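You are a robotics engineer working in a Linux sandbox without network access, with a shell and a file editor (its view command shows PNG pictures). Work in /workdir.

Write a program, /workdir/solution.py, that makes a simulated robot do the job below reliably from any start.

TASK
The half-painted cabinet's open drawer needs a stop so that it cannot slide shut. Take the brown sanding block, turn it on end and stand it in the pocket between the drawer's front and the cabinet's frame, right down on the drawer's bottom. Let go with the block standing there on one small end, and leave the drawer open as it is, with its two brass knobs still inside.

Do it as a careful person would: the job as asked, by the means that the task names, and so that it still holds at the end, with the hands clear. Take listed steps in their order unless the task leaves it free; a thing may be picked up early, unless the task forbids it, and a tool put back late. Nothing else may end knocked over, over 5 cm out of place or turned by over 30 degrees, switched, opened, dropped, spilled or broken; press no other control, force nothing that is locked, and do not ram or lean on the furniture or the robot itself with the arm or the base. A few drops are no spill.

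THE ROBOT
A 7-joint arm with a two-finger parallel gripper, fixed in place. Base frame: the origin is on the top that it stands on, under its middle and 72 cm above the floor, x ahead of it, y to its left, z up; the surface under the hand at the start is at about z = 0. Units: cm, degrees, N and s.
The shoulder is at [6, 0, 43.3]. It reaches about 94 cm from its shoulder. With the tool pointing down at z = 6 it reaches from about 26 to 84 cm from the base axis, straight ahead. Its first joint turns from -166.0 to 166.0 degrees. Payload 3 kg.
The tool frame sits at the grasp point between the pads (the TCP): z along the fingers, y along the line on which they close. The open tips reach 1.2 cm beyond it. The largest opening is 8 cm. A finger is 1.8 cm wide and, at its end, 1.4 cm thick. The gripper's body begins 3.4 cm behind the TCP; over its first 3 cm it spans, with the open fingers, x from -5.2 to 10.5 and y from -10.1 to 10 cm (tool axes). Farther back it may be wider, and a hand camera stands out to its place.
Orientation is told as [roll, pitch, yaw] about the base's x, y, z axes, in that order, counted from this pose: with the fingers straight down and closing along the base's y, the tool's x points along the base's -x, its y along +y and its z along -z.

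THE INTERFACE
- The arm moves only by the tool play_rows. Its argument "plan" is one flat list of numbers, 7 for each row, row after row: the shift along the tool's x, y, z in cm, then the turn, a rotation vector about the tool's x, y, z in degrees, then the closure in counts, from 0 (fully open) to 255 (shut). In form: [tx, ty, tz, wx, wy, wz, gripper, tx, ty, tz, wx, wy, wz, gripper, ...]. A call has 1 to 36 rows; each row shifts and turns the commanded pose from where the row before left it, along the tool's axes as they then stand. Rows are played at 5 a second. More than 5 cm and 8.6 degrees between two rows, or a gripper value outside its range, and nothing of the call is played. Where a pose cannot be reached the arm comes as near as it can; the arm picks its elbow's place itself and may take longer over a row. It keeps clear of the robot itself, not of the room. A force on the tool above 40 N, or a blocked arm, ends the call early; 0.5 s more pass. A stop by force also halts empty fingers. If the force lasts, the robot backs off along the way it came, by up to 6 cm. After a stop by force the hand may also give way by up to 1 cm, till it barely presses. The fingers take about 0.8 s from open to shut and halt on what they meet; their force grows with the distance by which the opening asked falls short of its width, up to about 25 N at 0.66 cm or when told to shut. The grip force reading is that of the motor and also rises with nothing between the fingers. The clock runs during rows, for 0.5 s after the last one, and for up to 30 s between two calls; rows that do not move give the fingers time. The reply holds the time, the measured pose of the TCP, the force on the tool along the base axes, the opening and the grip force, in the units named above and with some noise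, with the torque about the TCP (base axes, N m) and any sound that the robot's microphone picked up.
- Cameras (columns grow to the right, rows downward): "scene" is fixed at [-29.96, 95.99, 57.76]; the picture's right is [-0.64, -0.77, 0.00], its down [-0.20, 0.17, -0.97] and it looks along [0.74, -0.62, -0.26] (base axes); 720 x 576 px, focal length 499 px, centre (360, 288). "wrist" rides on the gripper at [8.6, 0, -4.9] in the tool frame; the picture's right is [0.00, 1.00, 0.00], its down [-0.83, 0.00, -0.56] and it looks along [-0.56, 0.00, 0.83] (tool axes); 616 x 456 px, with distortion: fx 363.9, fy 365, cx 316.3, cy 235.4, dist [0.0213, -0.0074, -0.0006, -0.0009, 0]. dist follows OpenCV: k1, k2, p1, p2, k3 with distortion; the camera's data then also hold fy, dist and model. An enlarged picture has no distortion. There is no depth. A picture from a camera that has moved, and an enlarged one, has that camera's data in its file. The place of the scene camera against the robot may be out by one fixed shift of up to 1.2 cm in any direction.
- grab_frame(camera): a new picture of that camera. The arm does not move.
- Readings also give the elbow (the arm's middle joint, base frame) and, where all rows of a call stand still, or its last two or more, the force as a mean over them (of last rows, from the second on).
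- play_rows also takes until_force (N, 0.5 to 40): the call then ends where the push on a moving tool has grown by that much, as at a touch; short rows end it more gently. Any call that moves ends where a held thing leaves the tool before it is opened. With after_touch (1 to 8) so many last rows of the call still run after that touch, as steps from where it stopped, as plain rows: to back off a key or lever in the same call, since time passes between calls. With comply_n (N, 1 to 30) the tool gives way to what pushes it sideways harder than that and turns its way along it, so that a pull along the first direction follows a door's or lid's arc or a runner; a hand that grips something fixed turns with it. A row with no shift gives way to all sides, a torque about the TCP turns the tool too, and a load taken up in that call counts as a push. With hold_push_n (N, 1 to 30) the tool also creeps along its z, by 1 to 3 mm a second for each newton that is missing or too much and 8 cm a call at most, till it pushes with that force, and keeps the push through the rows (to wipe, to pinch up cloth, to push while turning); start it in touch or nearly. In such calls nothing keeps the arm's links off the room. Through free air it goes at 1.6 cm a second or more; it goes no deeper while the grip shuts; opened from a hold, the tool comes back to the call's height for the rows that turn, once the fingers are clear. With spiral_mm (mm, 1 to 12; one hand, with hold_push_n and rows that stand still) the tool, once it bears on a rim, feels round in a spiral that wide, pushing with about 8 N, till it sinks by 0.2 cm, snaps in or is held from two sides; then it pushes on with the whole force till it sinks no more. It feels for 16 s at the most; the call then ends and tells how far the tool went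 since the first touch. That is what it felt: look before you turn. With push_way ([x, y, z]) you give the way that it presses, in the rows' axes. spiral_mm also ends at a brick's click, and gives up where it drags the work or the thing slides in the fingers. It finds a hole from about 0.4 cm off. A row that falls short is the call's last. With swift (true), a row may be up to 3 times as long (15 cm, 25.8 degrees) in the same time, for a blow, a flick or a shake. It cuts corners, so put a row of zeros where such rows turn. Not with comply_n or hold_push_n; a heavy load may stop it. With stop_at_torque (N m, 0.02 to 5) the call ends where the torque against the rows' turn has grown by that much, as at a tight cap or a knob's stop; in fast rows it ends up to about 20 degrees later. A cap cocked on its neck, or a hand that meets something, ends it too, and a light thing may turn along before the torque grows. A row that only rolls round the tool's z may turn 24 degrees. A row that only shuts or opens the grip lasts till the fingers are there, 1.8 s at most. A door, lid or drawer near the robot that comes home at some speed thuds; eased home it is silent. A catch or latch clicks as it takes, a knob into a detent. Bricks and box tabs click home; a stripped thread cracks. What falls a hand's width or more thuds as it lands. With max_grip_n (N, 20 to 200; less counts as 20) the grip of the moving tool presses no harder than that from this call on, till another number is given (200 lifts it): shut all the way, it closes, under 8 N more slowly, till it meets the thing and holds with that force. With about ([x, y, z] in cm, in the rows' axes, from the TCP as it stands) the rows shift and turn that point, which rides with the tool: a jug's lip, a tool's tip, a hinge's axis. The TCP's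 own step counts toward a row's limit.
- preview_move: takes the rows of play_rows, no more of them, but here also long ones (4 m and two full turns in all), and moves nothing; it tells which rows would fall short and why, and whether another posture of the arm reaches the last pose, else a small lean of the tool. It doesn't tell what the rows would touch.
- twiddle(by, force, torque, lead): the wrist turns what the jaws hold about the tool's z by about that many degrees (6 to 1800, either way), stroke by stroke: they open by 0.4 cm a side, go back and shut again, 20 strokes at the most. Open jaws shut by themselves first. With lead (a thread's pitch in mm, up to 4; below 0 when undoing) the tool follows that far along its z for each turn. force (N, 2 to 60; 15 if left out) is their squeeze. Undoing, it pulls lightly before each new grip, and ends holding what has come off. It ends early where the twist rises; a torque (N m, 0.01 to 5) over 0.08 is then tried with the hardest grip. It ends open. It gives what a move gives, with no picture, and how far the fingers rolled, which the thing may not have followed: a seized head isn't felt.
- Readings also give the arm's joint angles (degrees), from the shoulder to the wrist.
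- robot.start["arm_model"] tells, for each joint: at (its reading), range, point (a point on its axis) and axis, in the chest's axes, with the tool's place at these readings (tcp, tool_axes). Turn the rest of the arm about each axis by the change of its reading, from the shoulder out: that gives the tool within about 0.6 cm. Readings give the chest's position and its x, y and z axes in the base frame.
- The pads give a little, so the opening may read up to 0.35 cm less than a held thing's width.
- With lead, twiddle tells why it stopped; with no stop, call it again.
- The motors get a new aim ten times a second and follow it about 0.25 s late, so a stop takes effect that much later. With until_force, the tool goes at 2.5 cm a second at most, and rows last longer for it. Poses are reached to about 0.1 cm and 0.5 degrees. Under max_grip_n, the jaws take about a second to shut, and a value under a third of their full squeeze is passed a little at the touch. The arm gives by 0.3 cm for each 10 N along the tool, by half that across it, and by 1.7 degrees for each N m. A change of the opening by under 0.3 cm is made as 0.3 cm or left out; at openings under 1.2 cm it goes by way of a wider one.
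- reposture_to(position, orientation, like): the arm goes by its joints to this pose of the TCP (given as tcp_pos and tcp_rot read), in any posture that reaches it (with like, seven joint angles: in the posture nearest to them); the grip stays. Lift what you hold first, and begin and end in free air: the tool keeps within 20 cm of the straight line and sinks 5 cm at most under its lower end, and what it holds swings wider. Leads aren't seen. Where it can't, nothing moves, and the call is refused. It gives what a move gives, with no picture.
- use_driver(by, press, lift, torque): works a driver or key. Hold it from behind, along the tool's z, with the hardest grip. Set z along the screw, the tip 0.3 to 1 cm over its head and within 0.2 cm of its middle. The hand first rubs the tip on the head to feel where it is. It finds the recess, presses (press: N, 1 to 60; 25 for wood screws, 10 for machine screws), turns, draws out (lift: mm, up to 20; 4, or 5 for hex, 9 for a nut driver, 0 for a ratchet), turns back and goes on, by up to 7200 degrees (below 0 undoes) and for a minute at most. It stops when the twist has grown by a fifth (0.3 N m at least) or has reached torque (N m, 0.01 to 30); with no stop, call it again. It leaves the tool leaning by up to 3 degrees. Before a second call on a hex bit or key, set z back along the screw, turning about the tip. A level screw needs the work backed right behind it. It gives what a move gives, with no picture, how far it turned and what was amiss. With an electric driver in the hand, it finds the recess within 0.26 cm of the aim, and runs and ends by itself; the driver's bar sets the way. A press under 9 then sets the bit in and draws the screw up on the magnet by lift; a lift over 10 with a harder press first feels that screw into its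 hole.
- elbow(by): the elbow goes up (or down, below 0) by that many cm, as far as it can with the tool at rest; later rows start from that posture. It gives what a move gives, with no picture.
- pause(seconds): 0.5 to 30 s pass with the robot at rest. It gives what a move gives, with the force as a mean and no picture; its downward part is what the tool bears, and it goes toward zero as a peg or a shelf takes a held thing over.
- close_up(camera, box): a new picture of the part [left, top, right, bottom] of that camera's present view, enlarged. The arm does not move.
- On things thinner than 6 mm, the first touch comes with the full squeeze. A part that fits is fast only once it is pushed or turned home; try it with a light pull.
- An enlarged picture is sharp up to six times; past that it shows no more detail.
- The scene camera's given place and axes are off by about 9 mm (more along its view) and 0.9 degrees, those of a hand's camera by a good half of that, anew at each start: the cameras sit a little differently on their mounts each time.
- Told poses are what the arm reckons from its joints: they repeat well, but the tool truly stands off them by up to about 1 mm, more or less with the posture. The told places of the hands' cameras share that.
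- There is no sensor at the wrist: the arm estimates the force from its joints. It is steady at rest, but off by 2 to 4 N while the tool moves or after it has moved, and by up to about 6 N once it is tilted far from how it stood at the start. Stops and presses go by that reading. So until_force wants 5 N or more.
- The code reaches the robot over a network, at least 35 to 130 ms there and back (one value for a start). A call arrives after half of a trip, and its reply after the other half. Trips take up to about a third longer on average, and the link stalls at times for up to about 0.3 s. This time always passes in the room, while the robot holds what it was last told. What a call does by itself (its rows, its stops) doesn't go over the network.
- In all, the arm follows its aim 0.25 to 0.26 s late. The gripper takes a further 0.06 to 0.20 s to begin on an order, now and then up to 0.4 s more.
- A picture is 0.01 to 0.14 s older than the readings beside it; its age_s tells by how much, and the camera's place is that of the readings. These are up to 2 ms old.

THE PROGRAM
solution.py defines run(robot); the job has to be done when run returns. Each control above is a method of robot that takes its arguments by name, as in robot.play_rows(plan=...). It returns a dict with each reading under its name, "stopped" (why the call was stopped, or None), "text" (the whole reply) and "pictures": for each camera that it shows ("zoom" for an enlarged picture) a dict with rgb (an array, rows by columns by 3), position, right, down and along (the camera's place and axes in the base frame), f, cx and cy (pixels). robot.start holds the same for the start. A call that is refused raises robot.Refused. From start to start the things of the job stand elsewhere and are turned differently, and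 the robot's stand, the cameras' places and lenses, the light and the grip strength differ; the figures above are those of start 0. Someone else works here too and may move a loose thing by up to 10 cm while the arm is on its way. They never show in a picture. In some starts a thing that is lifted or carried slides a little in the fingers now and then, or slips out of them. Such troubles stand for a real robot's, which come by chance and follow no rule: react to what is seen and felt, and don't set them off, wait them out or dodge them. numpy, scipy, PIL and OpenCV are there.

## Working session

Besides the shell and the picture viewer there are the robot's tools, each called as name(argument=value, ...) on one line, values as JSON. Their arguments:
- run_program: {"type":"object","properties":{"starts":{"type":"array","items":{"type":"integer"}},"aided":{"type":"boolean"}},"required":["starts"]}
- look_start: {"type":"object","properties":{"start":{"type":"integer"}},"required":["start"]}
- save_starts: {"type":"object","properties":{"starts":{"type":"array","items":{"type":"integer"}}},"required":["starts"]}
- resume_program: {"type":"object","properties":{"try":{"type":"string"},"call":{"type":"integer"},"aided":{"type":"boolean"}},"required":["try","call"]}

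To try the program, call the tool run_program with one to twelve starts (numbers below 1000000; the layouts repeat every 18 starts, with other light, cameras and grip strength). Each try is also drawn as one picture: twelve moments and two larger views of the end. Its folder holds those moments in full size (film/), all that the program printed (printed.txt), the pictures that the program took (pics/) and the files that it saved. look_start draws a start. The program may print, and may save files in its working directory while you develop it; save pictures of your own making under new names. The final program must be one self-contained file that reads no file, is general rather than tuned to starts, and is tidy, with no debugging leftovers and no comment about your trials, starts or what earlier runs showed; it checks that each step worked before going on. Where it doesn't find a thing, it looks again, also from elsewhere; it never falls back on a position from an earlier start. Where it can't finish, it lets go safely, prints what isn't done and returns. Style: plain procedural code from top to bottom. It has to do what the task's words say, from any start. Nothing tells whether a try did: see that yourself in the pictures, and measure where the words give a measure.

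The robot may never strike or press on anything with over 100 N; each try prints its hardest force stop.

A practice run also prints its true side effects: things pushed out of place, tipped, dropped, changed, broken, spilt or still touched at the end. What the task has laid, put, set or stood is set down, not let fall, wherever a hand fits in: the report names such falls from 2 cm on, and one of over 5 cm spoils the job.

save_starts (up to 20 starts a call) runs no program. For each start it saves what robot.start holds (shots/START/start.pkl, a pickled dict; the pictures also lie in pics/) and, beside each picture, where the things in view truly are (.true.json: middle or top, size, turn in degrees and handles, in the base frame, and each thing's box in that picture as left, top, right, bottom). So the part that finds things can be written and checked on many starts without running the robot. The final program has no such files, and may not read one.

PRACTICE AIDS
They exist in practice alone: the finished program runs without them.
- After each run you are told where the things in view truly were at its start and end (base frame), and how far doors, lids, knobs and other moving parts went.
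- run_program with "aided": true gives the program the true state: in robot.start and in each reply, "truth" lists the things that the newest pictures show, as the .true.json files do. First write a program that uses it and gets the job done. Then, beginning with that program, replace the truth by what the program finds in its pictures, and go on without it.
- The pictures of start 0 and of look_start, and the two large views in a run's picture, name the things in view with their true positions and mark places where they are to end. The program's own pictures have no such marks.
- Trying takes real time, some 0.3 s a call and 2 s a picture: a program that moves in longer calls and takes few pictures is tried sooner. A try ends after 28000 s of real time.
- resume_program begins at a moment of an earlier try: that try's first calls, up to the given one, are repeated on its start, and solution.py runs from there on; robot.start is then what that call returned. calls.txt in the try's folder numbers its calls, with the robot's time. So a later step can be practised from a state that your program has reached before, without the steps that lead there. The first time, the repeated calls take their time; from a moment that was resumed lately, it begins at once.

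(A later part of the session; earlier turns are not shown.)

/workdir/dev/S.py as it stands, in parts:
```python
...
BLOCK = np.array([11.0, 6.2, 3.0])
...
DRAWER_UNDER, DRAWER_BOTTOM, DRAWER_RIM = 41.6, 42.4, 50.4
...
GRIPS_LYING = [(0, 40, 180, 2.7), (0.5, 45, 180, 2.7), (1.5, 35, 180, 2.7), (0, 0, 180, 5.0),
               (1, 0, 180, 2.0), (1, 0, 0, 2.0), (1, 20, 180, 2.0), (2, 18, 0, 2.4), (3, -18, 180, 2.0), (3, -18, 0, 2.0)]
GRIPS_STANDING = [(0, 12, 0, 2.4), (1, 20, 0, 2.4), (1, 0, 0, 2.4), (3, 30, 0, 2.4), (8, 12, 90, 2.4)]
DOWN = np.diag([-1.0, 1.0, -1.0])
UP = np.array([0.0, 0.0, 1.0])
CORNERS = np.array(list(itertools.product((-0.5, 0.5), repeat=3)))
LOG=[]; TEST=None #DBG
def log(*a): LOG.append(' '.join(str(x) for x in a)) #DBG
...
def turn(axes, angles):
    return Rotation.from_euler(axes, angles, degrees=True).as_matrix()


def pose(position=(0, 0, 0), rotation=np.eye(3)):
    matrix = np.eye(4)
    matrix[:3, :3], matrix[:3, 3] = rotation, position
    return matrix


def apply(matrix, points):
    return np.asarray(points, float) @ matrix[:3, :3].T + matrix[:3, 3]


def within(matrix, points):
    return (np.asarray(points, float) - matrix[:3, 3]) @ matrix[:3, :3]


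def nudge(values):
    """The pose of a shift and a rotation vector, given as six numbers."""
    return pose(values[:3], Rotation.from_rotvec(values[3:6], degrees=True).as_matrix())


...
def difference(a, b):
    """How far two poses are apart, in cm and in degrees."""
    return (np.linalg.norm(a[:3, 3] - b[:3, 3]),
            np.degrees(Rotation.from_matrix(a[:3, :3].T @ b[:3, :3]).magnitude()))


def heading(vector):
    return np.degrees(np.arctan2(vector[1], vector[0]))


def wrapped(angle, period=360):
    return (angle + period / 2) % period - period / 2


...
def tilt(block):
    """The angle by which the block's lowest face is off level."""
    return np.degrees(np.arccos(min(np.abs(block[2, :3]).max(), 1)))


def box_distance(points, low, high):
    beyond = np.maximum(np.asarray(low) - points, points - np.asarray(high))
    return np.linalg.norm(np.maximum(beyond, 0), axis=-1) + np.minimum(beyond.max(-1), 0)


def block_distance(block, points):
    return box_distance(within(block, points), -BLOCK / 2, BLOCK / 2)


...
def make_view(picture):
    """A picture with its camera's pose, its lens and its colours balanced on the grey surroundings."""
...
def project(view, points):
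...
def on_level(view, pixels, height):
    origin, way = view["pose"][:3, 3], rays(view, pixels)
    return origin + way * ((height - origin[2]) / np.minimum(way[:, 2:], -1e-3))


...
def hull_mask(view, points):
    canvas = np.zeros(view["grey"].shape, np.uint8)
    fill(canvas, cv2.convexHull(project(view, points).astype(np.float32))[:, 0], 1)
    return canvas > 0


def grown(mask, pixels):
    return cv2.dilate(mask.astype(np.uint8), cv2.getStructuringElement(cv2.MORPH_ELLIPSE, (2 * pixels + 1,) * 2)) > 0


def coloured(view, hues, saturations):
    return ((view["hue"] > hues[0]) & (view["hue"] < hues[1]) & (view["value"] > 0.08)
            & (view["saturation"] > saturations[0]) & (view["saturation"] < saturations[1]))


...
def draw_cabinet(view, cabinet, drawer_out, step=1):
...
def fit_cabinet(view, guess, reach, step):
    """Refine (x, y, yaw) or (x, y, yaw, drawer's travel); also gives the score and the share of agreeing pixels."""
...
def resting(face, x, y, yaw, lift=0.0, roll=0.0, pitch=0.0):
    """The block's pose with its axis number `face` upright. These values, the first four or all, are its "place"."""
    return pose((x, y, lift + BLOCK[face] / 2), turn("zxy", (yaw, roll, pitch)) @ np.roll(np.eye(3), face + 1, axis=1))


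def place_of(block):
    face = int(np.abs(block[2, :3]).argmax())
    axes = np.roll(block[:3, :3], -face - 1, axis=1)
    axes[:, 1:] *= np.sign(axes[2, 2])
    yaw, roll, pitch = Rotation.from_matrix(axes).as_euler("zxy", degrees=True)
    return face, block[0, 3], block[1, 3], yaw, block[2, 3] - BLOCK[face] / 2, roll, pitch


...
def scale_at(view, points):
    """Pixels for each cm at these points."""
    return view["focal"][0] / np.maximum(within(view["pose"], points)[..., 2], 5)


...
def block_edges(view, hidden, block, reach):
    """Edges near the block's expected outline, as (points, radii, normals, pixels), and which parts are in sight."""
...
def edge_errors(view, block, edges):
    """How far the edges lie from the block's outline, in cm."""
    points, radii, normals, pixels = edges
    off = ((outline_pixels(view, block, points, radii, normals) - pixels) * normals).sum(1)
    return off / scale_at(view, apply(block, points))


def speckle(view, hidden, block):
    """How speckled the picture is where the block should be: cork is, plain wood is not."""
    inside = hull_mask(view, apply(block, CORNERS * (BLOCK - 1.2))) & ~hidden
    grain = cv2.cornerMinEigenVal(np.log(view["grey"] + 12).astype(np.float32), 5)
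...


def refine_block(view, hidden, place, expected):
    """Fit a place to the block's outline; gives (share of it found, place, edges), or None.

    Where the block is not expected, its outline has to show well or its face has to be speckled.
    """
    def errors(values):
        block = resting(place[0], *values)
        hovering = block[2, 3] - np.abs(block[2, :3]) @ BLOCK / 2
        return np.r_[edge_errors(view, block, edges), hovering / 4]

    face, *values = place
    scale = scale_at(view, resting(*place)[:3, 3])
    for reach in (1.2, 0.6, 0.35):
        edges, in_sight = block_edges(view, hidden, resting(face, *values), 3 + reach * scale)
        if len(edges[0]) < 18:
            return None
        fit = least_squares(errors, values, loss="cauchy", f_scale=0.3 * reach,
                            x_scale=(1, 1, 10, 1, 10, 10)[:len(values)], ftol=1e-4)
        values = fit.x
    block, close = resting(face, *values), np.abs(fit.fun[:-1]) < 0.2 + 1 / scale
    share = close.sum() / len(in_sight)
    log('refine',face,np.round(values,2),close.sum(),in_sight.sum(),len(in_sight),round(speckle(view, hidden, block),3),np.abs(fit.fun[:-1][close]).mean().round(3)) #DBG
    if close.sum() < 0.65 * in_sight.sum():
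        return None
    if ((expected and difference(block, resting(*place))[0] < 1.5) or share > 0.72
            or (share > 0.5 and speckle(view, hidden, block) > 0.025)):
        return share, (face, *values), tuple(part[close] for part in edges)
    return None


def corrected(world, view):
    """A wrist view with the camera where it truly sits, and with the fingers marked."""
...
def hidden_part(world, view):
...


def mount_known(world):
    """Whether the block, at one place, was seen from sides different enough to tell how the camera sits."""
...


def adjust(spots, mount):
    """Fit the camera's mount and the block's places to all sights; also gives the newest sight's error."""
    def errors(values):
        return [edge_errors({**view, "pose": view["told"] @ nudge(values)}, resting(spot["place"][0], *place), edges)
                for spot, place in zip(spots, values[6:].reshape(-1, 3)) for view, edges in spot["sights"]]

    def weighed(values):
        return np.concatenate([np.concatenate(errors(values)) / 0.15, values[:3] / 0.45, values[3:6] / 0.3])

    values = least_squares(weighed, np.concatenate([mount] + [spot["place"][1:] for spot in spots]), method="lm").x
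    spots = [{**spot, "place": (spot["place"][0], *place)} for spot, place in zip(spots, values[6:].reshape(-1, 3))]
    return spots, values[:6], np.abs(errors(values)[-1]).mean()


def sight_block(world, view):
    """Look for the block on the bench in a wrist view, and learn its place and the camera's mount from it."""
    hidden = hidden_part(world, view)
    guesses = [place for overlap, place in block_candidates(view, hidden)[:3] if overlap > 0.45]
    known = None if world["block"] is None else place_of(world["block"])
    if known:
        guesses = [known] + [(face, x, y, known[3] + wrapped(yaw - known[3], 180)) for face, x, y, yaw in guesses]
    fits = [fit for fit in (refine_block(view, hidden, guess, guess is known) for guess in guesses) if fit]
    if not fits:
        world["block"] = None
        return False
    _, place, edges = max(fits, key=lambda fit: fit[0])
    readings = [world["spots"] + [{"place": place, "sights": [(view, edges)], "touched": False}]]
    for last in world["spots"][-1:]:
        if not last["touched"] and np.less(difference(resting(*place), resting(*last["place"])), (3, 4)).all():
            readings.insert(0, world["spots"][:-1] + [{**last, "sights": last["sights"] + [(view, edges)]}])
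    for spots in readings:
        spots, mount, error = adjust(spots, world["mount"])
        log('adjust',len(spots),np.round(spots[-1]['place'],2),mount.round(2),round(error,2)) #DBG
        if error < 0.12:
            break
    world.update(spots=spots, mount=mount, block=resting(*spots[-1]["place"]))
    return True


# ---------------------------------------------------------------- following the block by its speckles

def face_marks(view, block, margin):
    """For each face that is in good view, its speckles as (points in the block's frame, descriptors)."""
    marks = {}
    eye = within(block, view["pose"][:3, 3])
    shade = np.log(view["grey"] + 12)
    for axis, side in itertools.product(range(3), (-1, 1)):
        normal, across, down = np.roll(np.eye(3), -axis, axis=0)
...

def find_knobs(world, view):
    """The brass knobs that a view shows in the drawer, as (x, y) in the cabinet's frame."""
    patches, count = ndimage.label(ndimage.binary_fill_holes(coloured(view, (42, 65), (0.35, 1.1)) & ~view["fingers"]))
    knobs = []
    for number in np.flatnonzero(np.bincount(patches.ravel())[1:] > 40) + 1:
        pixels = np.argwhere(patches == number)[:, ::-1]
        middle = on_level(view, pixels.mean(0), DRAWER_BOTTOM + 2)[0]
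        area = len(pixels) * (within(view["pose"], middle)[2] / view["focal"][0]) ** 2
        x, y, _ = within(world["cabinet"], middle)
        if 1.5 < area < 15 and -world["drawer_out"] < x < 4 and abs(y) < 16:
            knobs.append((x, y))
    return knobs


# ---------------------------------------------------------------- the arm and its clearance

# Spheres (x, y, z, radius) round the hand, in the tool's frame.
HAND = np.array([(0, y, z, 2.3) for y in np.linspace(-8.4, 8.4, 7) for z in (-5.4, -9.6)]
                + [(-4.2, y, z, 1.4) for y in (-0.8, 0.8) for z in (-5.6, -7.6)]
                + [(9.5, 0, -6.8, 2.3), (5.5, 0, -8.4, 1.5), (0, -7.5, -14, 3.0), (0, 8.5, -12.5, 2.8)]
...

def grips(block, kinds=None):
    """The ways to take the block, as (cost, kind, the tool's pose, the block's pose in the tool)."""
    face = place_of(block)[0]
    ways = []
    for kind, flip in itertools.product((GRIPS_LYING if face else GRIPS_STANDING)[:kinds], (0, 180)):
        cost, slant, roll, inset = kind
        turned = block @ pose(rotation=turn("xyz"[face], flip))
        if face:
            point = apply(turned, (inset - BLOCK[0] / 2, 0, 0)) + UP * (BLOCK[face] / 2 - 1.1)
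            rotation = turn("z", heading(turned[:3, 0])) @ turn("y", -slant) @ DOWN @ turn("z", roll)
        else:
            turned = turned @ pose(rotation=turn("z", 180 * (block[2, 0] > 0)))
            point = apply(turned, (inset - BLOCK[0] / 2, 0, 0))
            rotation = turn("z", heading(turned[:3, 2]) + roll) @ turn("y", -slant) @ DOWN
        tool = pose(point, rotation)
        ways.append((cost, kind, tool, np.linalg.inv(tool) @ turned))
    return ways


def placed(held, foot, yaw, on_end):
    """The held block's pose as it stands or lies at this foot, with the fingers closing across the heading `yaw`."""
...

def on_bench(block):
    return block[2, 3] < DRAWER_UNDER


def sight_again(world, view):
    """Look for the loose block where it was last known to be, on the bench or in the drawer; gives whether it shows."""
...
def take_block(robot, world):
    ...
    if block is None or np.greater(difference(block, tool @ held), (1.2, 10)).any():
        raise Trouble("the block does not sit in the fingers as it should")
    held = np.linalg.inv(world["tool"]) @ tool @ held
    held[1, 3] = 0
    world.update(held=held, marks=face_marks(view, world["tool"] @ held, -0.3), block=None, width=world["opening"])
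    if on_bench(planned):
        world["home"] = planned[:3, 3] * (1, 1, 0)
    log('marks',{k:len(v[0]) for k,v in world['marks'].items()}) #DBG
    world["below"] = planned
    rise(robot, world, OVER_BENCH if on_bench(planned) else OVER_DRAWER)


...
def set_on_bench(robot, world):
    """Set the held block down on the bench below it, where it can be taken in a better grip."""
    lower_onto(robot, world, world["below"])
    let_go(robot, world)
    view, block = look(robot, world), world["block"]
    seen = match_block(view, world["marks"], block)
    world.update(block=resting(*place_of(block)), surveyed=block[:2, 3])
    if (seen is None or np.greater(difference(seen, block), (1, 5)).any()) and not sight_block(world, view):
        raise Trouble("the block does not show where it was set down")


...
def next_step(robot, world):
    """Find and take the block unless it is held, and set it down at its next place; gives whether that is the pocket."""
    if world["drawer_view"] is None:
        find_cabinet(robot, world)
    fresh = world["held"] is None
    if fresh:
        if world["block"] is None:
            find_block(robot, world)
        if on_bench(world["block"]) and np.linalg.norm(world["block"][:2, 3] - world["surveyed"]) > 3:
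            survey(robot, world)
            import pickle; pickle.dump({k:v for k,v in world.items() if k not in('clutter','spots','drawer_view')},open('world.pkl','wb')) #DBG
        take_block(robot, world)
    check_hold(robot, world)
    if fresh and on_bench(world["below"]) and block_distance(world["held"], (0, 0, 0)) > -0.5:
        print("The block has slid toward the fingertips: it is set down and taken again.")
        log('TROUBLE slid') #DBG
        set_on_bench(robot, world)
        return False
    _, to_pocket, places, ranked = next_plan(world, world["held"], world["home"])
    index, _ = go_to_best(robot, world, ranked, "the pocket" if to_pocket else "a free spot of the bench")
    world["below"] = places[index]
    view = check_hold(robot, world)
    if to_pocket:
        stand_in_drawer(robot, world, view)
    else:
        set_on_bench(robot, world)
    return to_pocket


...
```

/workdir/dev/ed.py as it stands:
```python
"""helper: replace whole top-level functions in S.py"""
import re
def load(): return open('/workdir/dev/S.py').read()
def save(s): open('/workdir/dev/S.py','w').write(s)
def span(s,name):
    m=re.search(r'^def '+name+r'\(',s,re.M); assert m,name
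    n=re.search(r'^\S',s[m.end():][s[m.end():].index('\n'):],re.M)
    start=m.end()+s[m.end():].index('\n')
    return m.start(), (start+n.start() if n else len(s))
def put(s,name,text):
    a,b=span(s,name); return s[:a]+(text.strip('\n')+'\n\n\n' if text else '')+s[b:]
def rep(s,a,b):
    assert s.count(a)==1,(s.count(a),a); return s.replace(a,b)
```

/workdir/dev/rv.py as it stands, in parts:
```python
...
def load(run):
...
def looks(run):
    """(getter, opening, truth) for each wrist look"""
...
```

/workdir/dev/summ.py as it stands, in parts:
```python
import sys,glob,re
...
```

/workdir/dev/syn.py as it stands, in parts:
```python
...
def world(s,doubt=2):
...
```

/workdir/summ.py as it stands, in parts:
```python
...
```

```bash
cd /workdir/dev; cat > e4.py <<'E'
from ed import *
s=load()
s=put(s,'refine_block','''
def refine_block(view, hidden, place, expected):
    """Fit a place to the block's outline; gives (share of it found, place, edges), or None.

    Where the block is not expected, its outline has to show well or its face has to be speckled.
    """
    def errors(values):
        return np.r_[edge_errors(view, resting(face, *values), edges), lowest(resting(face, *values)) / 4]

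    face, *values = place
    scale = scale_at(view, resting(*place)[:3, 3])
    for reach in (1.2, 0.6, 0.35):
        edges, in_sight = block_edges(view, hidden, resting(face, *values), 3 + reach * scale)
        if len(edges[0]) < 18:
            return None
        fit = least_squares(errors, values, loss="cauchy", f_scale=0.3 * reach,
                            x_scale=(1, 1, 10, 1, 10, 10)[:len(values)], ftol=1e-4)
        values = fit.x
    block, close = resting(face, *values), np.abs(fit.fun[:-1]) < 0.2 + 1 / scale
    share = close.sum() / len(in_sight)
    log('refine',face,np.round(values,2),close.sum(),in_sight.sum(),len(in_sight),round(speckle(view, hidden, block),3)) #DBG
    if close.sum() < max(0.65 * in_sight.sum(), 16) or not -1.2 < lowest(block) < 2.5:
        return None
    if ((expected and difference(block, resting(*place))[0] < 1.5) or (share > 0.72 and len(place) == 4)
            or (share > 0.5 and speckle(view, hidden, block) > 0.025)):
        return share, (face, *values), tuple(part[close] for part in edges)
    return None
''')
s=rep(s,'''def box_distance(points''','''def lowest(block):
    """The height of the block's lowest corner."""
    return block[2, 3] - np.abs(block[2, :3]) @ BLOCK / 2


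def box_distance(points''')
s=put(s,'adjust','''
def adjust(spots, mount):
    """Fit the camera's mount and the block's places to all sights; also gives the newest sight's error."""
    def spots_for(values):
        parts = np.split(values[6:], np.cumsum([len(spot["place"]) - 1 for spot in spots]))
        return [{**spot, "place": (spot["place"][0], *part)} for spot, part in zip(spots, parts)]

    def errors(values):
        return [edge_errors({**view, "pose": view["told"] @ nudge(values)}, resting(*spot["place"]), edges)
                for spot in spots_for(values) for view, edges in spot["sights"]]

    def weighed(values):
        return np.concatenate([np.concatenate(errors(values)) / 0.15, values[:3] / 0.45, values[3:6] / 0.3])

    values = least_squares(weighed, np.concatenate([mount] + [spot["place"][1:] for spot in spots]), method="lm").x
    return spots_for(values), values[:6], np.abs(errors(values)[-1]).mean()
''')
s=put(s,'sight_block','''
def sight_block(world, view):
    """Look for the block on the bench in a wrist view, and learn its place and the camera's mount from it.

    It is taken to lie level unless a tilt, as on top of something, explains its outline much better.
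    """
    hidden = hidden_part(world, view)
    known = [] if world["block"] is None else [place_of(world["block"])]
    facing = known[0][3] if known else 0
    guesses = known + [(face, x, y, facing + wrapped(yaw - facing, 180), 0, 0, 0)
                       for patch in block_candidates(view, hidden) for match, (face, x, y, yaw) in patch
                       if match > max(0.45, patch[0][0] - 0.12)]
    fits = [refine_block(view, hidden, guess[:count], guess in known)
            for guess in guesses for count in ((4, 7) if mount_known(world) else (4,))]
    if not any(fits):
        world["block"] = None
        return False
    _, place, edges = max(filter(None, fits), key=lambda fit: fit[0] - 0.04 * len(fit[1]))
    earlier = [spot for spot in world["spots"] if len(spot["place"]) == 4]
    readings = [earlier + [{"place": place, "sights": [(view, edges)], "touched": False}]]
    for last in world["spots"][-1:]:
        fuller = max(last["place"], place, key=len)
        apart = difference(resting(*place), resting(*last["place"]))
        if not last["touched"] and np.less(apart, (3, 4 if len(fuller) == 4 else 20)).all():
            readings.insert(0, world["spots"][:-1] + [{**last, "place": fuller, "sights": last["sights"] + [(view, edges)]}])
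    for spots in readings:
        spots, mount, error = adjust(spots, world["mount"])
        log('adjust',len(spots),np.round(spots[-1]['place'],2),mount.round(2),round(error,2)) #DBG
        if error < 0.12:
            break
    world.update(spots=spots, mount=mount, block=resting(*spots[-1]["place"]))
    return True
''')
s=rep(s,'resting(*place_of(block)), surveyed','resting(*place_of(block)[:4]), surveyed')
s=put(s,'grips','''
def grips(block, kinds=None):
    """The ways to take the block, as (cost, kind, the tool's pose, the block's pose in the tool)."""
    face, *_, roll, pitch = place_of(block)
    seat = pose(block[:3, 3], turn("xy", (roll, pitch)))
    ways = []
    for kind, flip in itertools.product((GRIPS_LYING if face else GRIPS_STANDING)[:kinds], (0, 180)):
        cost, slant, roll, inset = kind
        turned = np.linalg.inv(seat) @ block @ pose(rotation=turn("xyz"[face], flip))
        if face:
            point = apply(turned, (inset - BLOCK[0] / 2, 0, 0)) + UP * (BLOCK[face] / 2 - 1.1)
            rotation = turn("z", heading(turned[:3, 0])) @ turn("y", -slant) @ DOWN @ turn("z", roll)
        else:
            turned = turned @ pose(rotation=turn("z", 180 * (block[2, 0] > 0)))
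            point = apply(turned, (inset - BLOCK[0] / 2, 0, 0))
            rotation = turn("z", heading(turned[:3, 2]) + roll) @ turn("y", -slant) @ DOWN
        tool = pose(point, rotation)
        ways.append((cost, kind, seat @ tool, np.linalg.inv(tool) @ turned))
    return ways
''')
s=rep(s,'''    world["below"] = planned
''','''    world["below"] = world["tool"] @ held
''')
s=rep(s,'''if fresh and on_bench(world["below"]) and block_distance(''','''if fresh and on_bench(world["below"]) and tilt(world["below"]) < 2 and block_distance(''')
save(s)
E
python e4.py; cat > seq.py <<'E'
# replay sight_block over all views of a run in which the block is loose on the bench
from rv import *
import time,sys
verbose=sys.argv[1]=='v'
for run in sys.argv[2:]:
    w,L=looks(run); w['mount']=np.zeros(6); w['block']=None; out=[]; last=None; tt=0
    for i,(g,op,t) in enumerate(L[:70]):
        if t is None or t[2]>8 : continue
        if op<7.5:
            if w['spots']: w['spots'][-1]['touched']=True
            w['block']=None; continue
        if i==0: continue
        v=S.corrected(w,g(opening=op)); S.LOG.clear(); t0=time.time()
        ok=S.sight_block(w,v); tt=max(tt,time.time()-t0)
        if ok:
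            e=np.linalg.norm(w['block'][:3,3]-t[:3]); p=w['spots'][-1]['place']
            out.append(f"{e:.1f}"+(f"T{S.tilt(w['block']):.0f}" if len(p)>4 else ''))
        else: out.append(f'-{i}')
        if verbose and (not ok or e>0.7): print(i,t); print('\n'.join(S.LOG))
    print(run,round(tt,1),' '.join(out),flush=True)
E
python seq.py q 014_start11 013_start5 013_start4
```

```text
014_start11 0.9 0.3 0.1 0.1 0.1 0.1 0.1 0.1 0.0 0.0 -20 0.0 0.1 0.2T12 0.1T11 0.1T11 2.1 0.2T15 0.3T14 0.9 0.5T11 0.4T11 0.4T11 0.2T11 -37 -38 0.2T15 0.3T14 -41 2.1 -43 -44 -45 -46 -47 -48 -49 0.5T11 -51 -52 -53 -54 -55 -56 0.3T9 0.3T10 0.3T11 0.9 0.5T11 -62 -63 -64 0.2T12 2.0 -67 -68 -69
013_start5 0.3 1.0 0.0 0.0 0.0 0.1 0.1
013_start4 0.5 0.8 0.1 0.1 0.1 0.1 0.1 0.1 0.1 0.1 -16 0.2 0.2 -21 0.1 0.1 0.1 0.1 0.0 0.1T1 -33 0.1 0.1 0.1
```

```bash
cd /workdir/dev; python seq.py v 014_start11 | sed -n 1,60p | cut -c1-140; (python seq.py q 014_start12 014_start13 014_start14 014_start15 014_start17 013_start10 011_start0 011_start16 & python seq.py q $(cd ../runs; ls -d 012_start*); wait)
```

```text
20 [42.4, 59.5, 5.5, -116.0, 90.0, 0.0, 11.0]
refine 1 [47.73 57.38  1.85] 22 44 76 0.03
refine 1 [47.77 57.41  0.41  0.05  0.25 -0.63] 21 43 76 0.03
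refine 0 [ 43.15  59.86 -99.3 ] 24 33 76 0.028
refine 0 [ 40.52  60.7  -11.53   0.62   0.99  11.67] 22 27 68 0.029
29 [48.1, 69.6, 3.9, 46.0, 81.0, 0.0, 7.8]
refine 1 [ 48.32  69.06 -44.85] 30 50 50 0.016
refine 1 [ 48.21  69.46 -43.53   0.51  10.34   2.52] 49 56 56 0.031
refine 1 [ 48.32  69.07 -44.78] 30 50 50 0.016
refine 1 [ 49.76  70.57 -46.91   5.94  17.2  -18.37] 41 58 58 0.018
refine 0 [47.66 68.36 47.06] 37 45 45 0.018
refine 0 [ 48.87  69.59  42.8    0.72  18.84 -20.19] 51 61 61 0.019
adjust 4 [ 0.   47.69 68.38 46.5 ] [-0.19 -0.05  0.6   0.19 -0.06 -0.49] 0.08
32 [48.1, 69.6, 3.9, 46.0, 81.0, 0.0, 7.8]
refine 1 [ 48.42  69.93 136.7 ] 29 30 50 0.05
refine 1 [ 48.11  69.54 138.66   0.65   9.74   4.31] 30 30 49 0.047
refine 1 [ 48.42  69.94 136.77] 28 29 50 0.05
refine 1 [ 48.47  69.85 136.42   0.01   2.76   2.9 ] 30 31 49 0.048
refine 0 [ 46.91  68.06 225.54] 26 31 56 0.05
refine 0 [ 45.69  66.32 223.49   0.72  18.95 -10.6 ] 31 32 54 0.048
adjust 5 [  1.    48.25  69.5  136.47   0.49  11.83   3.64] [-0.2  -0.06  0.58  0.17 -0.04 -0.61] 0.15
adjust 5 [  1.    48.46  69.96 136.6 ] [-0.19 -0.05  0.6   0.19 -0.06 -0.49] 0.09
37 [48.1, 69.6, 3.9, 46.0, 81.0, 0.0, 7.8]
refine 2 [ 20.19 -27.29  89.96] 31 64 64 0.004
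refine 2 [ 20.55 -27.09  92.47   1.17  -3.34 -15.4 ] 32 64 64 0.004
refine 0 [ 22.17 -28.2   90.09] 19 52 52 0.004
refine 0 [ 23.76 -28.92  96.55   0.71  -9.56 -19.08] 44 64 64 0.004
refine 1 [ 20.03 -26.66 180.09] 25 57 57 0.005
refine 1 [ 20.51 -24.08 176.88   3.23 -65.65  27.8 ] 26 62 62 0.005
38 [48.1, 69.6, 3.9, 46.0, 81.0, 0.0, 7.8]
refine 0 [46.64 68.23 54.35] 28 54 54 0.037
refine 0 [45.69 67.24 46.87  6.28 -3.93 -0.6 ] 39 52 54 0.035
refine 1 [ 48.7   69.57 -43.59] 31 56 59 0.02
41 [48.1, 69.6, 3.9, 46.0, 81.0, 0.0, 7.8]

42 [48.1, 69.6, 3.9, 46.0, 81.0, 0.0, 7.8]
refine 1 [ 48.34  69.07 -44.96] 31 51 51 0.016
refine 1 [ 48.43  69.33 -44.99   0.74  -6.18   0.48] 43 61 61 0.029
refine 0 [47.67 68.38 47.33] 37 45 45 0.019
refine 0 [ 48.89  69.6   42.91   0.76  18.79 -20.27] 51 61 61 0.021
adjust 5 [ 0.   47.69 68.38 46.76] [-0.19 -0.05  0.61  0.19 -0.06 -0.5 ] 0.08
43 [48.1, 69.6, 3.9, 46.0, 81.0, 0.0, 7.8]

44 [48.1, 69.6, 3.9, 46.0, 81.0, 0.0, 7.8]

45 [48.1, 69.6, 3.9, 46.0, 81.0, 0.0, 7.8]
refine 2 [ 20.09 -20.32 -89.97] 33 65 65 0.005
refine 2 [ 20.15 -20.24 -90.4    0.17   1.07   1.54] 33 65 65 0.005
refine 0 [ 23.41 -16.35   0.34] 17 55 55 0.005
refine 0 [ 25.2  -10.69  -2.8    7.85 -29.47   9.13] 32 48 48 0.007
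refine 1 [ 19.62 -20.37  -0.36] 24 59 59 0.004
refine 1 [ 19.93 -16.19   0.97   3.31 -50.48  17.74] 29 54 54 0.005
46 [48.1, 69.6, 3.9, 46.0, 81.0, 0.0, 7.8]

47 [48.1, 69.6, 3.9, 46.0, 81.0, 0.0, 7.8]
refine 2 [ 20.09 -20.65 -90.45] 32 65 65 0.005
refine 2 [ 20.4  -20.84 -92.49   1.05   3.59 -11.8 ] 34 66 66 0.005
refine 1 [ 19.61 -21.29  -0.37] 25 56 56 0.005
refine 0 [ 21.28 -27.91 -89.91] 19 49 49 0.004
48 [48.1, 69.6, 3.9, 46.0, 81.0, 0.0, 7.8]
014_start12 0.5 0.2 0.2 0.2 0.2 0.1 0.1 0.1 0.1 0.1 0.1 0.1 0.1 -21 0.0 0.0
012_start1 0.4 0.5 0.1 0.1 0.1 0.5 0.1 0.1 0.1 0.1 0.1 0.0 0.1 0.1 -24 0.1 0.1
014_start13 0.4 0.4 0.1 0.2 0.2 0.1 0.0 0.1 0.1 0.1 0.1 0.1 0.1 -18 0.2 0.2
012_start2 0.5 0.4 0.1 0.1 0.1 0.1 0.1 0.1 0.1 0.1 0.1 -16 0.1 0.1
012_start3 0.4 0.6 0.0 0.1 0.1 0.1 0.1 -12 0.1 0.1
014_start14 0.5 0.1 0.1 0.1 0.1 0.1 0.1 0.1 0.1 0.1 -20 0.1 0.1
014_start15 0.4 0.2 0.0 0.0 0.0 0.0 0.0 0.1 0.1 0.1 -20 0.1 0.1
014_start17 0.4 0.6 0.2 0.2 0.2 0.2 0.2 -12 0.2 0.2
013_start10 0.4 0.2 0.0 0.0 0.0 0.0 0.0 -12 0.2 0.2
011_start0 0.4 0.8 0.1 0.1 0.1 0.1 0.1 0.0 0.0 0.0 -20 0.1 0.1
011_start16 0.5 0.1 0.1 0.1 0.1 0.1 0.1 -8 0.1 0.0 0.0 0.0 0.0 0.0 0.4 0.1 0.0
012_start4 0.7 0.8 0.1 0.1 0.1 0.1 0.1 0.1 0.0 0.1 0.0 0.0 0.0 0.1 0.1 0.1 0.1 0.1 0.1 0.1 0.1 0.1 0.1 0.1 0.1 0.1 0.1 0.1 0.1 0.1 0.1 0.1 0.1 0.1 0.1 0.1 0.1 0.1 0.1 0.1 0.1 0.1 0.1 0.1 0.1 0.1 0.1 0.1 0.1 0.1 0.1 0.1 0.1 0.1 0.1
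012_start5 0.9 0.7 0.1 0.1 0.1 0.1 0.1 0.0 0.0 0.0 0.0 0.0 -13 0.0 0.1 0.1 0.1 0.1 -24 0.0 0.0 0.0 0.1 0.1 0.0 0.0 0.1 0.1 0.1 0.0 0.0 0.1 0.1 0.1 0.0 0.0 0.0 0.1 0.1 0.0 0.0 0.0 0.0 0.0 0.0
012_start6 0.4 0.7 0.1 0.1 0.1 0.1 0.1 0.1 0.1 0.1 -20 0.1 0.1
012_start7 0.4 0.4 0.2 0.2 0.2 0.2 0.2 0.2 0.2 0.2 0.2 0.2 0.2 0.1 0.1 0.1
012_start8 0.5 0.9 0.1 0.1 0.1 0.3 0.2 0.2 0.1 0.1 0.2T2 -16 0.1 0.1
012_start9 0.7 0.3 0.1 0.1 0.1 -5 0.1 0.2 0.2 0.2 0.2 0.2 0.1 0.1 0.1 -25 0.2 0.2
```

```bash
cd /workdir/dev; cat > e5.py <<'E'
from ed import *
s=load()
s=rep(s,'gives (share of it found, place, edges), or None.','gives (edges found less those missed, place, edges), or None.')
s=rep(s,'        return share, (face, *values),','        return 2 * close.sum() - in_sight.sum(), (face, *values),')
s=rep(s,'''    _, place, edges = max(filter(None, fits), key=lambda fit: fit[0] - 0.04 * len(fit[1]))
''','''    belief = {4: 1, 7: 1.05 if known and tilt(world["block"]) > 4 else 0.75}
    _, place, edges = max(filter(None, fits), key=lambda fit: fit[0] * belief[len(fit[1])])
''')
save(s)
E
python e5.py; python seq.py q 014_start11 012_start8; cat > sc.py <<'E'
from rv import *
import sys,prev014
for d in sorted(glob.glob('../runs/01[1-4]_start*')):
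    w=pickle.load(open(d+'/world.pkl','rb'))
    f=sorted(glob.glob(d+'/pics/*_scene.png'))[2]
    p=json.load(open(f[:-4]+'.json')); p['rgb']=np.array(Image.open(f).convert('RGB')); scene=S.make_view(p)
    t=[[float(x) for x in re.findall(r'-?\d+\.?\d*',l)] for l in open(d+'/log.txt') if l[:5]=='TRUTH'][0]
    c=w['cabinet']; x,y,yaw=S.fit_cabinet(scene,np.array([*c[:2,3],S.heading(c[:3,0])]),2,2)[0]
    hidden=S.grown(S.draw_cabinet(scene,S.pose((x,y,0),S.turn('z',yaw)),13)>0,4)
    fmt=lambda c:' '.join(f"{m:.2f}{'*' if np.hypot(p[1]-t[0],p[2]-t[1])<9 else ''}" for m,p in c)
    print(d[8:],fmt([q[0] for q in S.block_candidates(scene,hidden)]),'|',fmt(prev014.block_candidates(scene,hidden)[:3]))
E
python sc.py
```

```text
014_start11 0.5 0.3 0.1 0.1 0.1 0.1 0.1 0.1 0.0 0.0 -20 0.0 0.1 0.2T12 0.1T11 0.1T11 0.1T11 0.1T12 0.1T12 2.1T34 0.4T13 0.4T13 0.3T13 0.1T11 -37 -38 0.1T12 0.1T12 -41 2.1 -43 -44 -45 -46 -47 -48 -49 0.5T11 -51 -52 -53 -54 -55 -56 2.4 0.6T12 0.5T12 0.5T12 0.3T12 -62 2.4T40 -64 0.2T15 0.3T12 -67 -68 -69
012_start8 0.6 0.9 0.1 0.1 0.1 0.3 0.2 0.2 0.1 0.1 0.1 -16 0.2 0.2
011_start0 0.93* 0.36 0.26 | 0.91* 0.61 0.49
011_start16 0.94* 0.79 | 0.94* 0.78
011_start9 0.94* 0.00 | 0.92* 0.27
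012_start1 0.88* 0.72 0.21 | 0.89* 0.80 0.42
012_start2 0.93* 0.78 0.13 | 0.92* 0.82 0.36
012_start3 0.92* 0.72 0.02 | 0.96* 0.77 0.29
012_start4 0.93* 0.05 | 0.92* 0.32
012_start5 0.87* | 0.88*
012_start6 0.95* 0.76 | 0.93* 0.82
012_start7 0.92* 0.77 0.10 | 0.93* 0.82 0.32
012_start8 0.93* 0.82 | 0.91* 0.85
012_start9 0.94* 0.00 | 0.92* 0.27
013_start10 0.93* 0.27 0.20 | 0.91* 0.45 0.38
013_start4 0.93* 0.05 | 0.91* 0.32
013_start5 0.87* | 0.90*
014_start11 0.86* 0.76 0.21 | 0.90* 0.79 0.37
014_start12 0.91* 0.79 0.19 | 0.91* 0.82 0.40
014_start13 0.95* 0.79 0.20 | 0.93* 0.80 0.37
014_start14 0.90* -0.03 | 0.87* 0.24
014_start15 0.93* 0.76 | 0.94* 0.83
014_start17 0.95* 0.76 0.13 | 0.96* 0.79 0.34
```

```bash
cd /workdir/dev; cat > kn.py <<'E'
from rv import *
ims=[]
for d in sorted(glob.glob('../runs/01[2-4]_start*')):
    w,V=load(d[8:]); S.mount_known=lambda w:True
    out=[]
    for g in (V[0],V[-1]):
        v=S.corrected(w,g()); k=S.find_knobs(w,v); out.append(np.round(k,1).tolist())
        if d[8:11]=='014' and d[-2:]!='11':
          for y in (-10.2,10.8):
            p=S.project(v,S.apply(w['cabinet'],(-7,y,44))).astype(int); sl=np.s_[p[1]-20:p[1]+20,p[0]-20:p[0]+20]
            if v['raw'][sl].shape[:2]==(40,40):
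                hue=np.clip((v['hue'][sl]-25)*8,0,255).astype(np.uint8)
                ims.append(np.vstack([v['raw'][sl][...,::-1],cv2.applyColorMap(hue,cv2.COLORMAP_JET),np.dstack([S.coloured(v,(42,65),(.35,1.1))[sl]*255]*3).astype(np.uint8)]))
    print(d[8:],*out)
cv2.imwrite('t.png',cv2.resize(np.hstack(ims),None,fx=2,fy=2,interpolation=0))
E
python kn.py
```

```text
012_start1 [[-7.2, 10.7], [-7.3, -10.2]] [[-6.9, 10.7], [-7.2, -10.1]]
012_start2 [[-7.3, 10.6], [-7.2, -10.3]] [[-7.1, -10.2], [-6.9, 10.4]]
012_start3 [[-7.2, 10.6], [-7.3, -10.2]] [[-7.3, -10.1], [-6.8, 10.5]]
012_start4 [[-7.2, -10.3], [-7.3, 10.7]] []
012_start5 [[-7.0, -10.0], [-7.2, 10.6]] []
012_start6 [[-7.3, -10.4], [-7.2, 10.7]] [[-7.2, -10.4], [-6.9, 10.7]]
012_start7 [[-7.2, 10.7], [-7.2, -10.2]] [[-7.0, -10.2], [-6.9, 10.5]]
012_start8 [[-7.1, -10.2], [-7.3, 10.7]] [[-7.0, -10.1]]
012_start9 [[-7.1, -10.3], [-7.2, 10.8]] [[-7.1, 10.8], [-7.1, -10.2]]
013_start10 [[-7.3, 10.7], [-7.1, -10.4]] [[-7.3, 10.6], [-7.2, -10.3]]
013_start4 [[-7.1, -10.2], [-7.1, 10.7]] [[-7.1, -10.3], [-7.2, 10.6]]
013_start5 [[-6.9, -10.0], [-7.1, 10.6]] [[-6.9, -10.0], [-7.1, 10.6]]
014_start11 [[-7.0, -10.3], [-7.2, 10.7]] []
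014_start12 [[-7.2, -10.2], [-7.2, 10.8]] [[-7.2, -10.2], [-7.2, 10.8], [-1.6, 2.3]]
014_start13 [[-7.0, -10.2], [-7.2, 10.6]] [[-7.3, 10.6]]
014_start14 [[-7.1, 10.8], [-7.1, -10.3]] [[-7.1, -10.3], [-7.1, 10.8]]
014_start15 [[-7.1, -10.1], [-7.1, 10.7]] [[-7.1, -10.2], [-7.1, 10.6]]
014_start17 [[-6.8, 10.7], [-6.9, -10.2]] [[-6.9, -10.2], [-6.9, 10.7]]
```

View /workdir/dev/t.png

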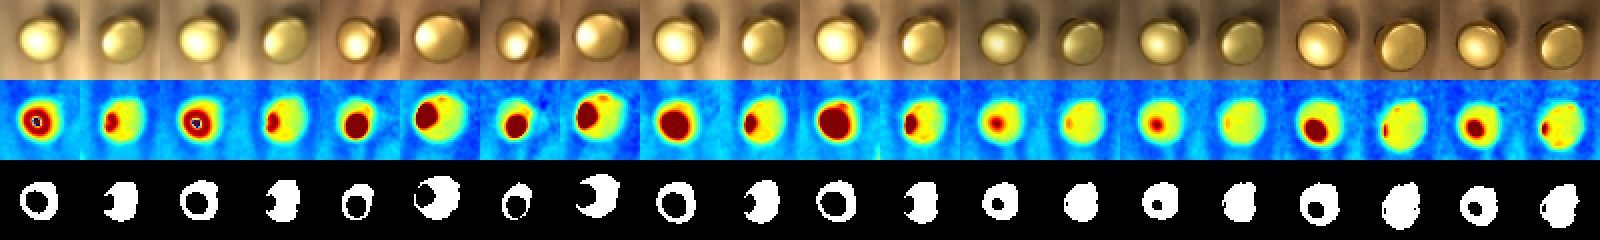

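```bash
cd /workdir/dev; cat > e6.py <<'E'
from ed import *
s=load()
s=put(s,'find_knobs','''
def find_knobs(world, view):
    """The brass knobs that a view shows in the drawer, as (x, y) in the cabinet's frame."""
    brass = coloured(view, (41.5, 65), (0.3, 1.1)) & ~view["fingers"]
    block = world["block"] if world["held"] is None else view["tool"] @ world["held"]
    if block is not None and not on_bench(block):
        brass &= ~hull_mask(view, apply(block, CORNERS * BLOCK))
    patches, _ = ndimage.label(brass, np.ones((3, 3)))
    knobs = []
    for number in np.flatnonzero(np.bincount(patches.ravel())[1:] > 40) + 1:
        hull = cv2.convexHull(cv2.findNonZero((patches == number).astype(np.uint8)))
        centre, radius = cv2.minEnclosingCircle(hull)
        middle = on_level(view, centre, DRAWER_BOTTOM + 2)[0]
        x, y, _ = within(world["cabinet"], middle)
        knob_like = 0.7 < radius / scale_at(view, middle) < 2.2 and cv2.contourArea(hull) > 1.5 * radius ** 2
        if knob_like and -world["drawer_out"] < x < 4 and abs(y) < 16:
            knobs.append((x, y))
    return knobs
''')
s=put(s,'on_bench','')
s=rep(s,'''def box_distance(points''','''def on_bench(block):
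    return block[2, 3] < DRAWER_UNDER


def box_distance(points''')
save(s)
E
python e6.py; python kn.py; cp S.py ../solution.py; grep -n "left the tool" ../runs/014_start11/log.txt | cut -c1-60; sed -n 108,122p ../runs/014_start11/calls.txt | cut -c1-120
```

```text
012_start1 [[-7.3, 10.7], [-7.2, -10.2]] [[-7.2, -10.0], [-7.2, 10.6]]
012_start2 [[-7.3, 10.6], [-7.2, -10.3]] [[-7.1, -10.3], [-7.1, 10.3]]
012_start3 [[-7.3, 10.7], [-7.3, -10.2]] [[-7.2, -10.2], [-7.1, 10.4]]
012_start4 [[-7.2, -10.3], [-7.3, 10.8]] []
012_start5 [[-7.0, -10.0], [-7.2, 10.7]] []
012_start6 [[-7.3, -10.3], [-7.2, 10.8]] [[-7.2, -10.5], [-7.1, 10.8]]
012_start7 [[-7.2, 10.8], [-7.2, -10.2]] [[-7.0, -10.4], [-7.1, 10.4]]
012_start8 [[-7.1, -10.2], [-7.3, 10.6]] [[-7.2, 10.4], [-7.0, -10.2]]
012_start9 [[-7.1, -10.3], [-7.3, 10.6]] [[-7.1, 10.8], [-7.0, -10.3]]
013_start10 [[-7.4, 10.7], [-7.2, -10.3]] [[-7.3, 10.6], [-7.2, -10.3]]
013_start4 [[-7.1, -10.2], [-7.2, 10.7]] [[-7.2, 10.7], [-7.1, -10.2]]
013_start5 [[-6.9, -10.1], [-7.1, 10.6]] [[-6.9, -9.6], [-7.1, 10.6]]
014_start11 [[-7.1, -10.3], [-7.2, 10.7]] []
014_start12 [[-7.2, -10.2], [-7.3, 10.7]] [[-7.2, -10.1], [-7.2, 10.8]]
014_start13 [[-7.0, -10.2], [-7.3, 10.5]] [[-7.0, -10.3], [-7.2, 10.5]]
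014_start14 [[-7.1, 10.7], [-7.1, -10.3]] [[-7.1, -10.3], [-7.1, 10.7]]
014_start15 [[-7.1, -10.1], [-7.2, 10.7]] [[-7.1, -10.2], [-7.1, 10.8]]
014_start17 [[-6.9, 10.8], [-6.9, -10.2]] [[-7.0, -10.2], [-6.9, 10.8]]
209:   @ 144.2 [41.44, 62.87, 22.93] [-1.4, -16.5, -5.1] [-1
108 158.9 s grab_frame
109 161.6 s reposture_to
110 162.7 s pause
111 162.8 s grab_frame
112 165.0 s reposture_to
113 166.5 s reposture_to
114 167.5 s pause
115 167.6 s grab_frame
116 170.6 s reposture_to
117 171.7 s pause
118 171.8 s grab_frame
119 176.0 s reposture_to
120 178.7 s reposture_to
121 179.8 s pause
122 179.8 s grab_frame
```

resume_program(try="014_start11", call=111, aided=true)

```text
start 11: the program ran to its end; ended at 426 s after 211 calls; force stops 0; side effects: none; picture: runs/015_start11/film.png
truly, at the start (base frame, cm): sanding block middle [36.4, 62.3, 1.5], turned -94.0 degrees; brass drop pull middle [36.0, 30.1, 44.4], turned to 0.0 degrees (shut 0.0, open 150.0); cabinet drawer middle [45.7, 30.2, 45.1], slid to 13.0 (shut 0.0, open 13.0); spare brass knob middle [45.0, 41.0, 43.7], turned -90.0 degrees; spare brass knob middle [45.0, 20.0, 43.7], turned -90.0 degrees; wet paint brush middle [54.6, 17.7, 53.7], turned 91.0 degrees; mirrored cabinet middle [61.5, 30.2, 34.1], turned -90.0 degrees; mirror door middle [52.9, 30.2, 25.1], turned to 0.0 degrees (shut 0.0, open 120.0)
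truly, at the end (base frame, cm): sanding block middle [50.8, 66.1, 1.5], turned 34.0 degrees; wide paint brush middle [45.9, 83.2, 0.8], turned -80.0 degrees; narrow paint brush middle [39.2, 83.2, 0.5], turned -94.0 degrees; teal paint jar middle [34.0, 42.0, 4.4], turned -110.0 degrees; brush water tub middle [25.0, 80.0, 5.0], turned -90.0 degrees; teal paint jar lid middle [22.5, 52.5, 0.7], turned -90.0 degrees; mirror door middle [52.9, 30.2, 25.1], turned to 0.0 degrees (shut 0.0, open 120.0); desk fan middle [74.0, 96.5, 20.0], turned 0.0 degrees; desk fan vanes middle [74.0, 92.3, 26.5], turned to 0.0 degrees (shut 0.0, open 180.0); mirrored cabinet middle [61.5, 30.2, 34.1], turned -90.0 degrees
truly, parts that move: brass drop pull turns from 0 (shut) to 150 (open) degrees: 0 at the start, 0 to 0 on the way, 0 at the end; cabinet drawer slides from 0 (shut) to 130 (open) mm: 130 at the start, 130 to 130 on the way, 130 at the end; mirror door turns from 0 (shut) to 120 (open) degrees: 0 at the start, 0 to 0 on the way, 0 at the end; desk fan speed dial turns from 0 (shut) to 120 (open) degrees: 0 at the start, 0 to 0 on the way, 0 at the end; desk fan vanes turns from 0 (shut) to 180 (open) degrees: 0 at the start, 0 to 0 on the way, 0 at the end; water mister trigger turns from 0 (shut) to 20 (open) degrees: -0 at the start, -0 to -0 on the way, -0 at the end
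Setback: the block is no longer in sight.
Setback: the block is no longer in sight.
Setback: the block is no longer in sight.
Setback: the block is no longer in sight.
Setback: the block is no longer in sight.
Setback: the block is no longer in sight.
Setback: the block is no longer in sight.
Setback: the block has slipped out of the fingers.
Setback: the block is not where it was.
Setback: the block has slipped out of the fingers.
Setback: the fingers met something on the way down to the block.
Setback: the block is not where it was.
Not done: the block has not been stood in the drawer's pocket; the block is not where it was.
```

```bash
cd /workdir/dev; python summ.py 015; grep -n "^grip" -m1 ../runs/015_start11/log.txt; awk '/^grip/{p=1} p' ../runs/015_start11/log.txt | grep -v "^travel\|^refine\|None \[\]" | cut -c1-170
```

```text
11 room3.0 m46 !the block is no longer in si z49.65 !the block is no longer in si z49.69 !the block is no longer in si z49.68 !the block is no longer in si z49.63 !the block is no longer in si z49.64 !the block is no longer in si z49.33 !the block is no longer in si z50.39 G40,180,2.7 slide[0.2,-0.4,-0.0,-2.9,-0.7,3.9] !the block has slipped out of z10.71 G35,180,2.7 !the block is not where it wa z9.38 G18,0,2.4 !the block has slipped out of z8.01 G18,0,2.4 !the fingers met something on z1.47 G35,180,2.7 !the block is not where it wa z8.42
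295:grip (0, 40, 180, 2.7)
grip (0, 40, 180, 2.7)
TRUTH [48.1, 69.6, 3.9] 46.0 81 [0.0, 7.8]
adjust 3 [  1.    48.29  69.34 135.59] [-0.12 -0.21  2.35  0.23 -0.17 -0.57] 0.06
glide [46.33 67.34  9.6 ] [   0.    40.  -134.4] {'until_force': 9}
TRUTH [48.1, 69.6, 3.9] 46.0 81 [0.0, 7.8]
adjust 3 [  1.    48.27  69.34 135.53] [-0.13 -0.23  2.18  0.18 -0.16 -0.56] 0.05
glide [46.31 67.34  5.1 ] [   0.    40.  -134.5] {'until_force': 9}
TRUTH [48.3, 69.4, 3.9] 45.0 89 [0.1, 7.7]
match 46 [ 0.2  -0.37 -0.01 -2.89 -0.74  3.93] 0.29
marks {(1, 1): 120}
glide [46.29 67.41 12.62] [  -0.3   40.  -135.1] {}
   @ 337.3 [46.23, 67.39, 10.71] [-0.3, 40.0, -135.1] [0.4, 0.4, -1.7] 0.0 26.3 stopped in row 5: the held thing left the tool; the commande []
TROUBLE the block has slipped out of the fingers
TRUTH [50.7, 66.4, 1.5] 38.0 0 [0.0, 3.0]
patch 0.9 [ 2.  49.8 67.6 35. ] 0.052
go a view of the bench 236 54 [6. 7.] 2
TRUTH [50.7, 66.4, 1.5] 38.0 0 [0.0, 3.0]
adjust 4 [ 2.   50.52 66.28 38.  ] [-0.14 -0.18  2.05  0.21 -0.16 -0.55] 0.04
go a view of the block 87 17 [6.  6.4] 2
TRUTH [50.7, 66.4, 1.5] 38.0 0 [0.0, 3.0]
TRUTH [50.7, 66.4, 1.5] 38.0 0 [0.0, 3.0]
TRUTH [50.7, 66.4, 1.5] 38.0 0 [0.0, 3.0]
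adjust 4 [ 2.   50.59 66.32 38.04] [-0.16 -0.12  1.8   0.25 -0.16 -0.52] 0.07
adjust 4 [ 2.   50.68 66.34 37.98] [-0.17 -0.03  1.48  0.34 -0.16 -0.51] 0.07
adjust 4 [ 2.   50.7  66.37 37.95] [-0.19  0.03  1.31  0.36 -0.14 -0.54] 0.06
cabinet [52.13 30.39 -0.41 12.66] 0.91
knobs [[-7.0, -10.3], [-7.1, 10.2]]
onward {(20, 180, 2.0): 36.8, (0, 180, 2.0): 36.8, (18, 0, 2.4): 28.1, (0, 0, 2.0): 36.5, (35, 180, 2.7): 25.8}
go the block 12 4 [1.3 7. ] 2
grip (1.5, 35, 180, 2.7)
TRUTH [50.7, 66.4, 1.5] 38.0 0 [0.0, 3.0]
adjust 4 [ 2.   50.87 66.35 38.07 -0.59 -3.67 -3.66] [-0.05 -0.1   1.42  0.34 -0.31 -0.49] 0.07
TROUBLE the block is not where it was
TRUTH [50.7, 66.4, 1.5] 38.0 0 [0.0, 3.0]
adjust 4 [ 2.   50.87 66.36 38.03 -0.6  -2.99 -3.21] [-0.02 -0.12  1.37  0.32 -0.35 -0.47] 0.05
onward {(20, 180, 2.0): 37.3, (18, 0, 2.4): 27.8, (0, 180, 2.0): 37.0, (0, 0, 2.0): 36.9, (35, 180, 2.7): 25.4}
go the block 12 14 [1.7 7. ] 3
grip (2, 18, 0, 2.4)
TRUTH [50.7, 66.4, 1.5] 38.0 0 [0.0, 3.0]
adjust 4 [ 2.   50.82 66.44 37.77 -0.32 -0.57  0.14] [-0.1  -0.15  1.07  0.27 -0.28 -0.49] 0.03
glide [48.37 64.54  6.11] [ -0.4 -17.5  37.9] {'until_force': 9}
TRUTH [50.7, 66.4, 1.5] 38.0 0 [0.0, 3.0]
adjust 4 [ 2.   50.79 66.44 37.68 -0.28 -0.43  0.64] [-0.11 -0.12  1.02  0.27 -0.28 -0.43] 0.03
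glide [48.34 64.55  1.66] [  0.1 -17.2  37.7] {'until_force': 9}
TRUTH [50.7, 66.4, 1.5] 38.0 0 [0.0, 3.0]
match 94 [-0.02  0.01 -0.27 -0.    0.91 -0.14] 0.27
marks {(0, -1): 157}
glide [48.32 64.54  9.09] [ -0.2 -17.1  37.8] {}
   @ 393.9 [48.3, 64.58, 8.01] [-0.1, -17.4, 37.9] [-0.1, -0.2, -1.0] 0.0 0.0 stopped in row 6: the held thing left the tool; the commande []
TROUBLE the block has slipped out of the fingers
TRUTH [50.8, 66.1, 1.5] 34.0 0 [0.0, 3.0]
adjust 4 [ 2.   51.58 66.78 34.42 -1.07 -0.41  0.63] [-0.13 -0.23  2.18  0.18 -0.16 -0.56] 0.01
onward {(20, 180, 2.0): 34.8, (18, 0, 2.4): 27.8, (35, 180, 2.7): 26.7}
go the block 9 14 [1.1 7. ] 2
grip (2, 18, 0, 2.4)
TRUTH [50.8, 66.1, 1.5] 34.0 0 [0.0, 3.0]
adjust 4 [ 2.   51.57 66.71 34.32 -1.03 -0.44  0.65] [-0.13 -0.23  2.12  0.18 -0.18 -0.47] 0.03
glide [49.01 64.97  5.41] [  0.  -17.2  34.3] {'until_force': 9}
TRUTH [50.8, 66.1, 1.5] 34.0 0 [0.0, 3.0]
adjust 4 [ 2.   51.57 66.69 34.35 -1.02 -0.74  0.45] [-0.13 -0.22  2.1   0.19 -0.17 -0.54] 0.03
glide [49.01 64.95  0.92] [ -0.4 -17.2  34.5] {'until_force': 9}
   @ 408.6 [49.01, 64.97, 1.47] [-0.3, -17.0, 34.6] [-0.3, -0.1, -1.7] 8.0 0.1 stopped in row 9: the force on the tool changed by as much a []
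TROUBLE the fingers met something on the way down to the block
glide [49.   64.97  4.48] [ -0.4 -17.1  34.5] {'until_force': 12}
glide [48.98 64.98  7.49] [ -0.5 -17.1  34.6] {'until_force': 12}
TRUTH [50.8, 66.1, 1.5] 34.0 0 [0.0, 3.0]
adjust 4 [ 2.   51.56 66.68 34.34 -1.02 -0.68  0.51] [-0.13 -0.22  2.09  0.19 -0.17 -0.54] 0.01
onward {(20, 180, 2.0): 34.5, (18, 0, 2.4): 27.6, (35, 180, 2.7): 26.4}
go the block 9 4 [1. 7.] 3
grip (1.5, 35, 180, 2.7)
TRUTH [50.8, 66.1, 1.5] 34.0 0 [0.0, 3.0]
TROUBLE the block is not where it was
```

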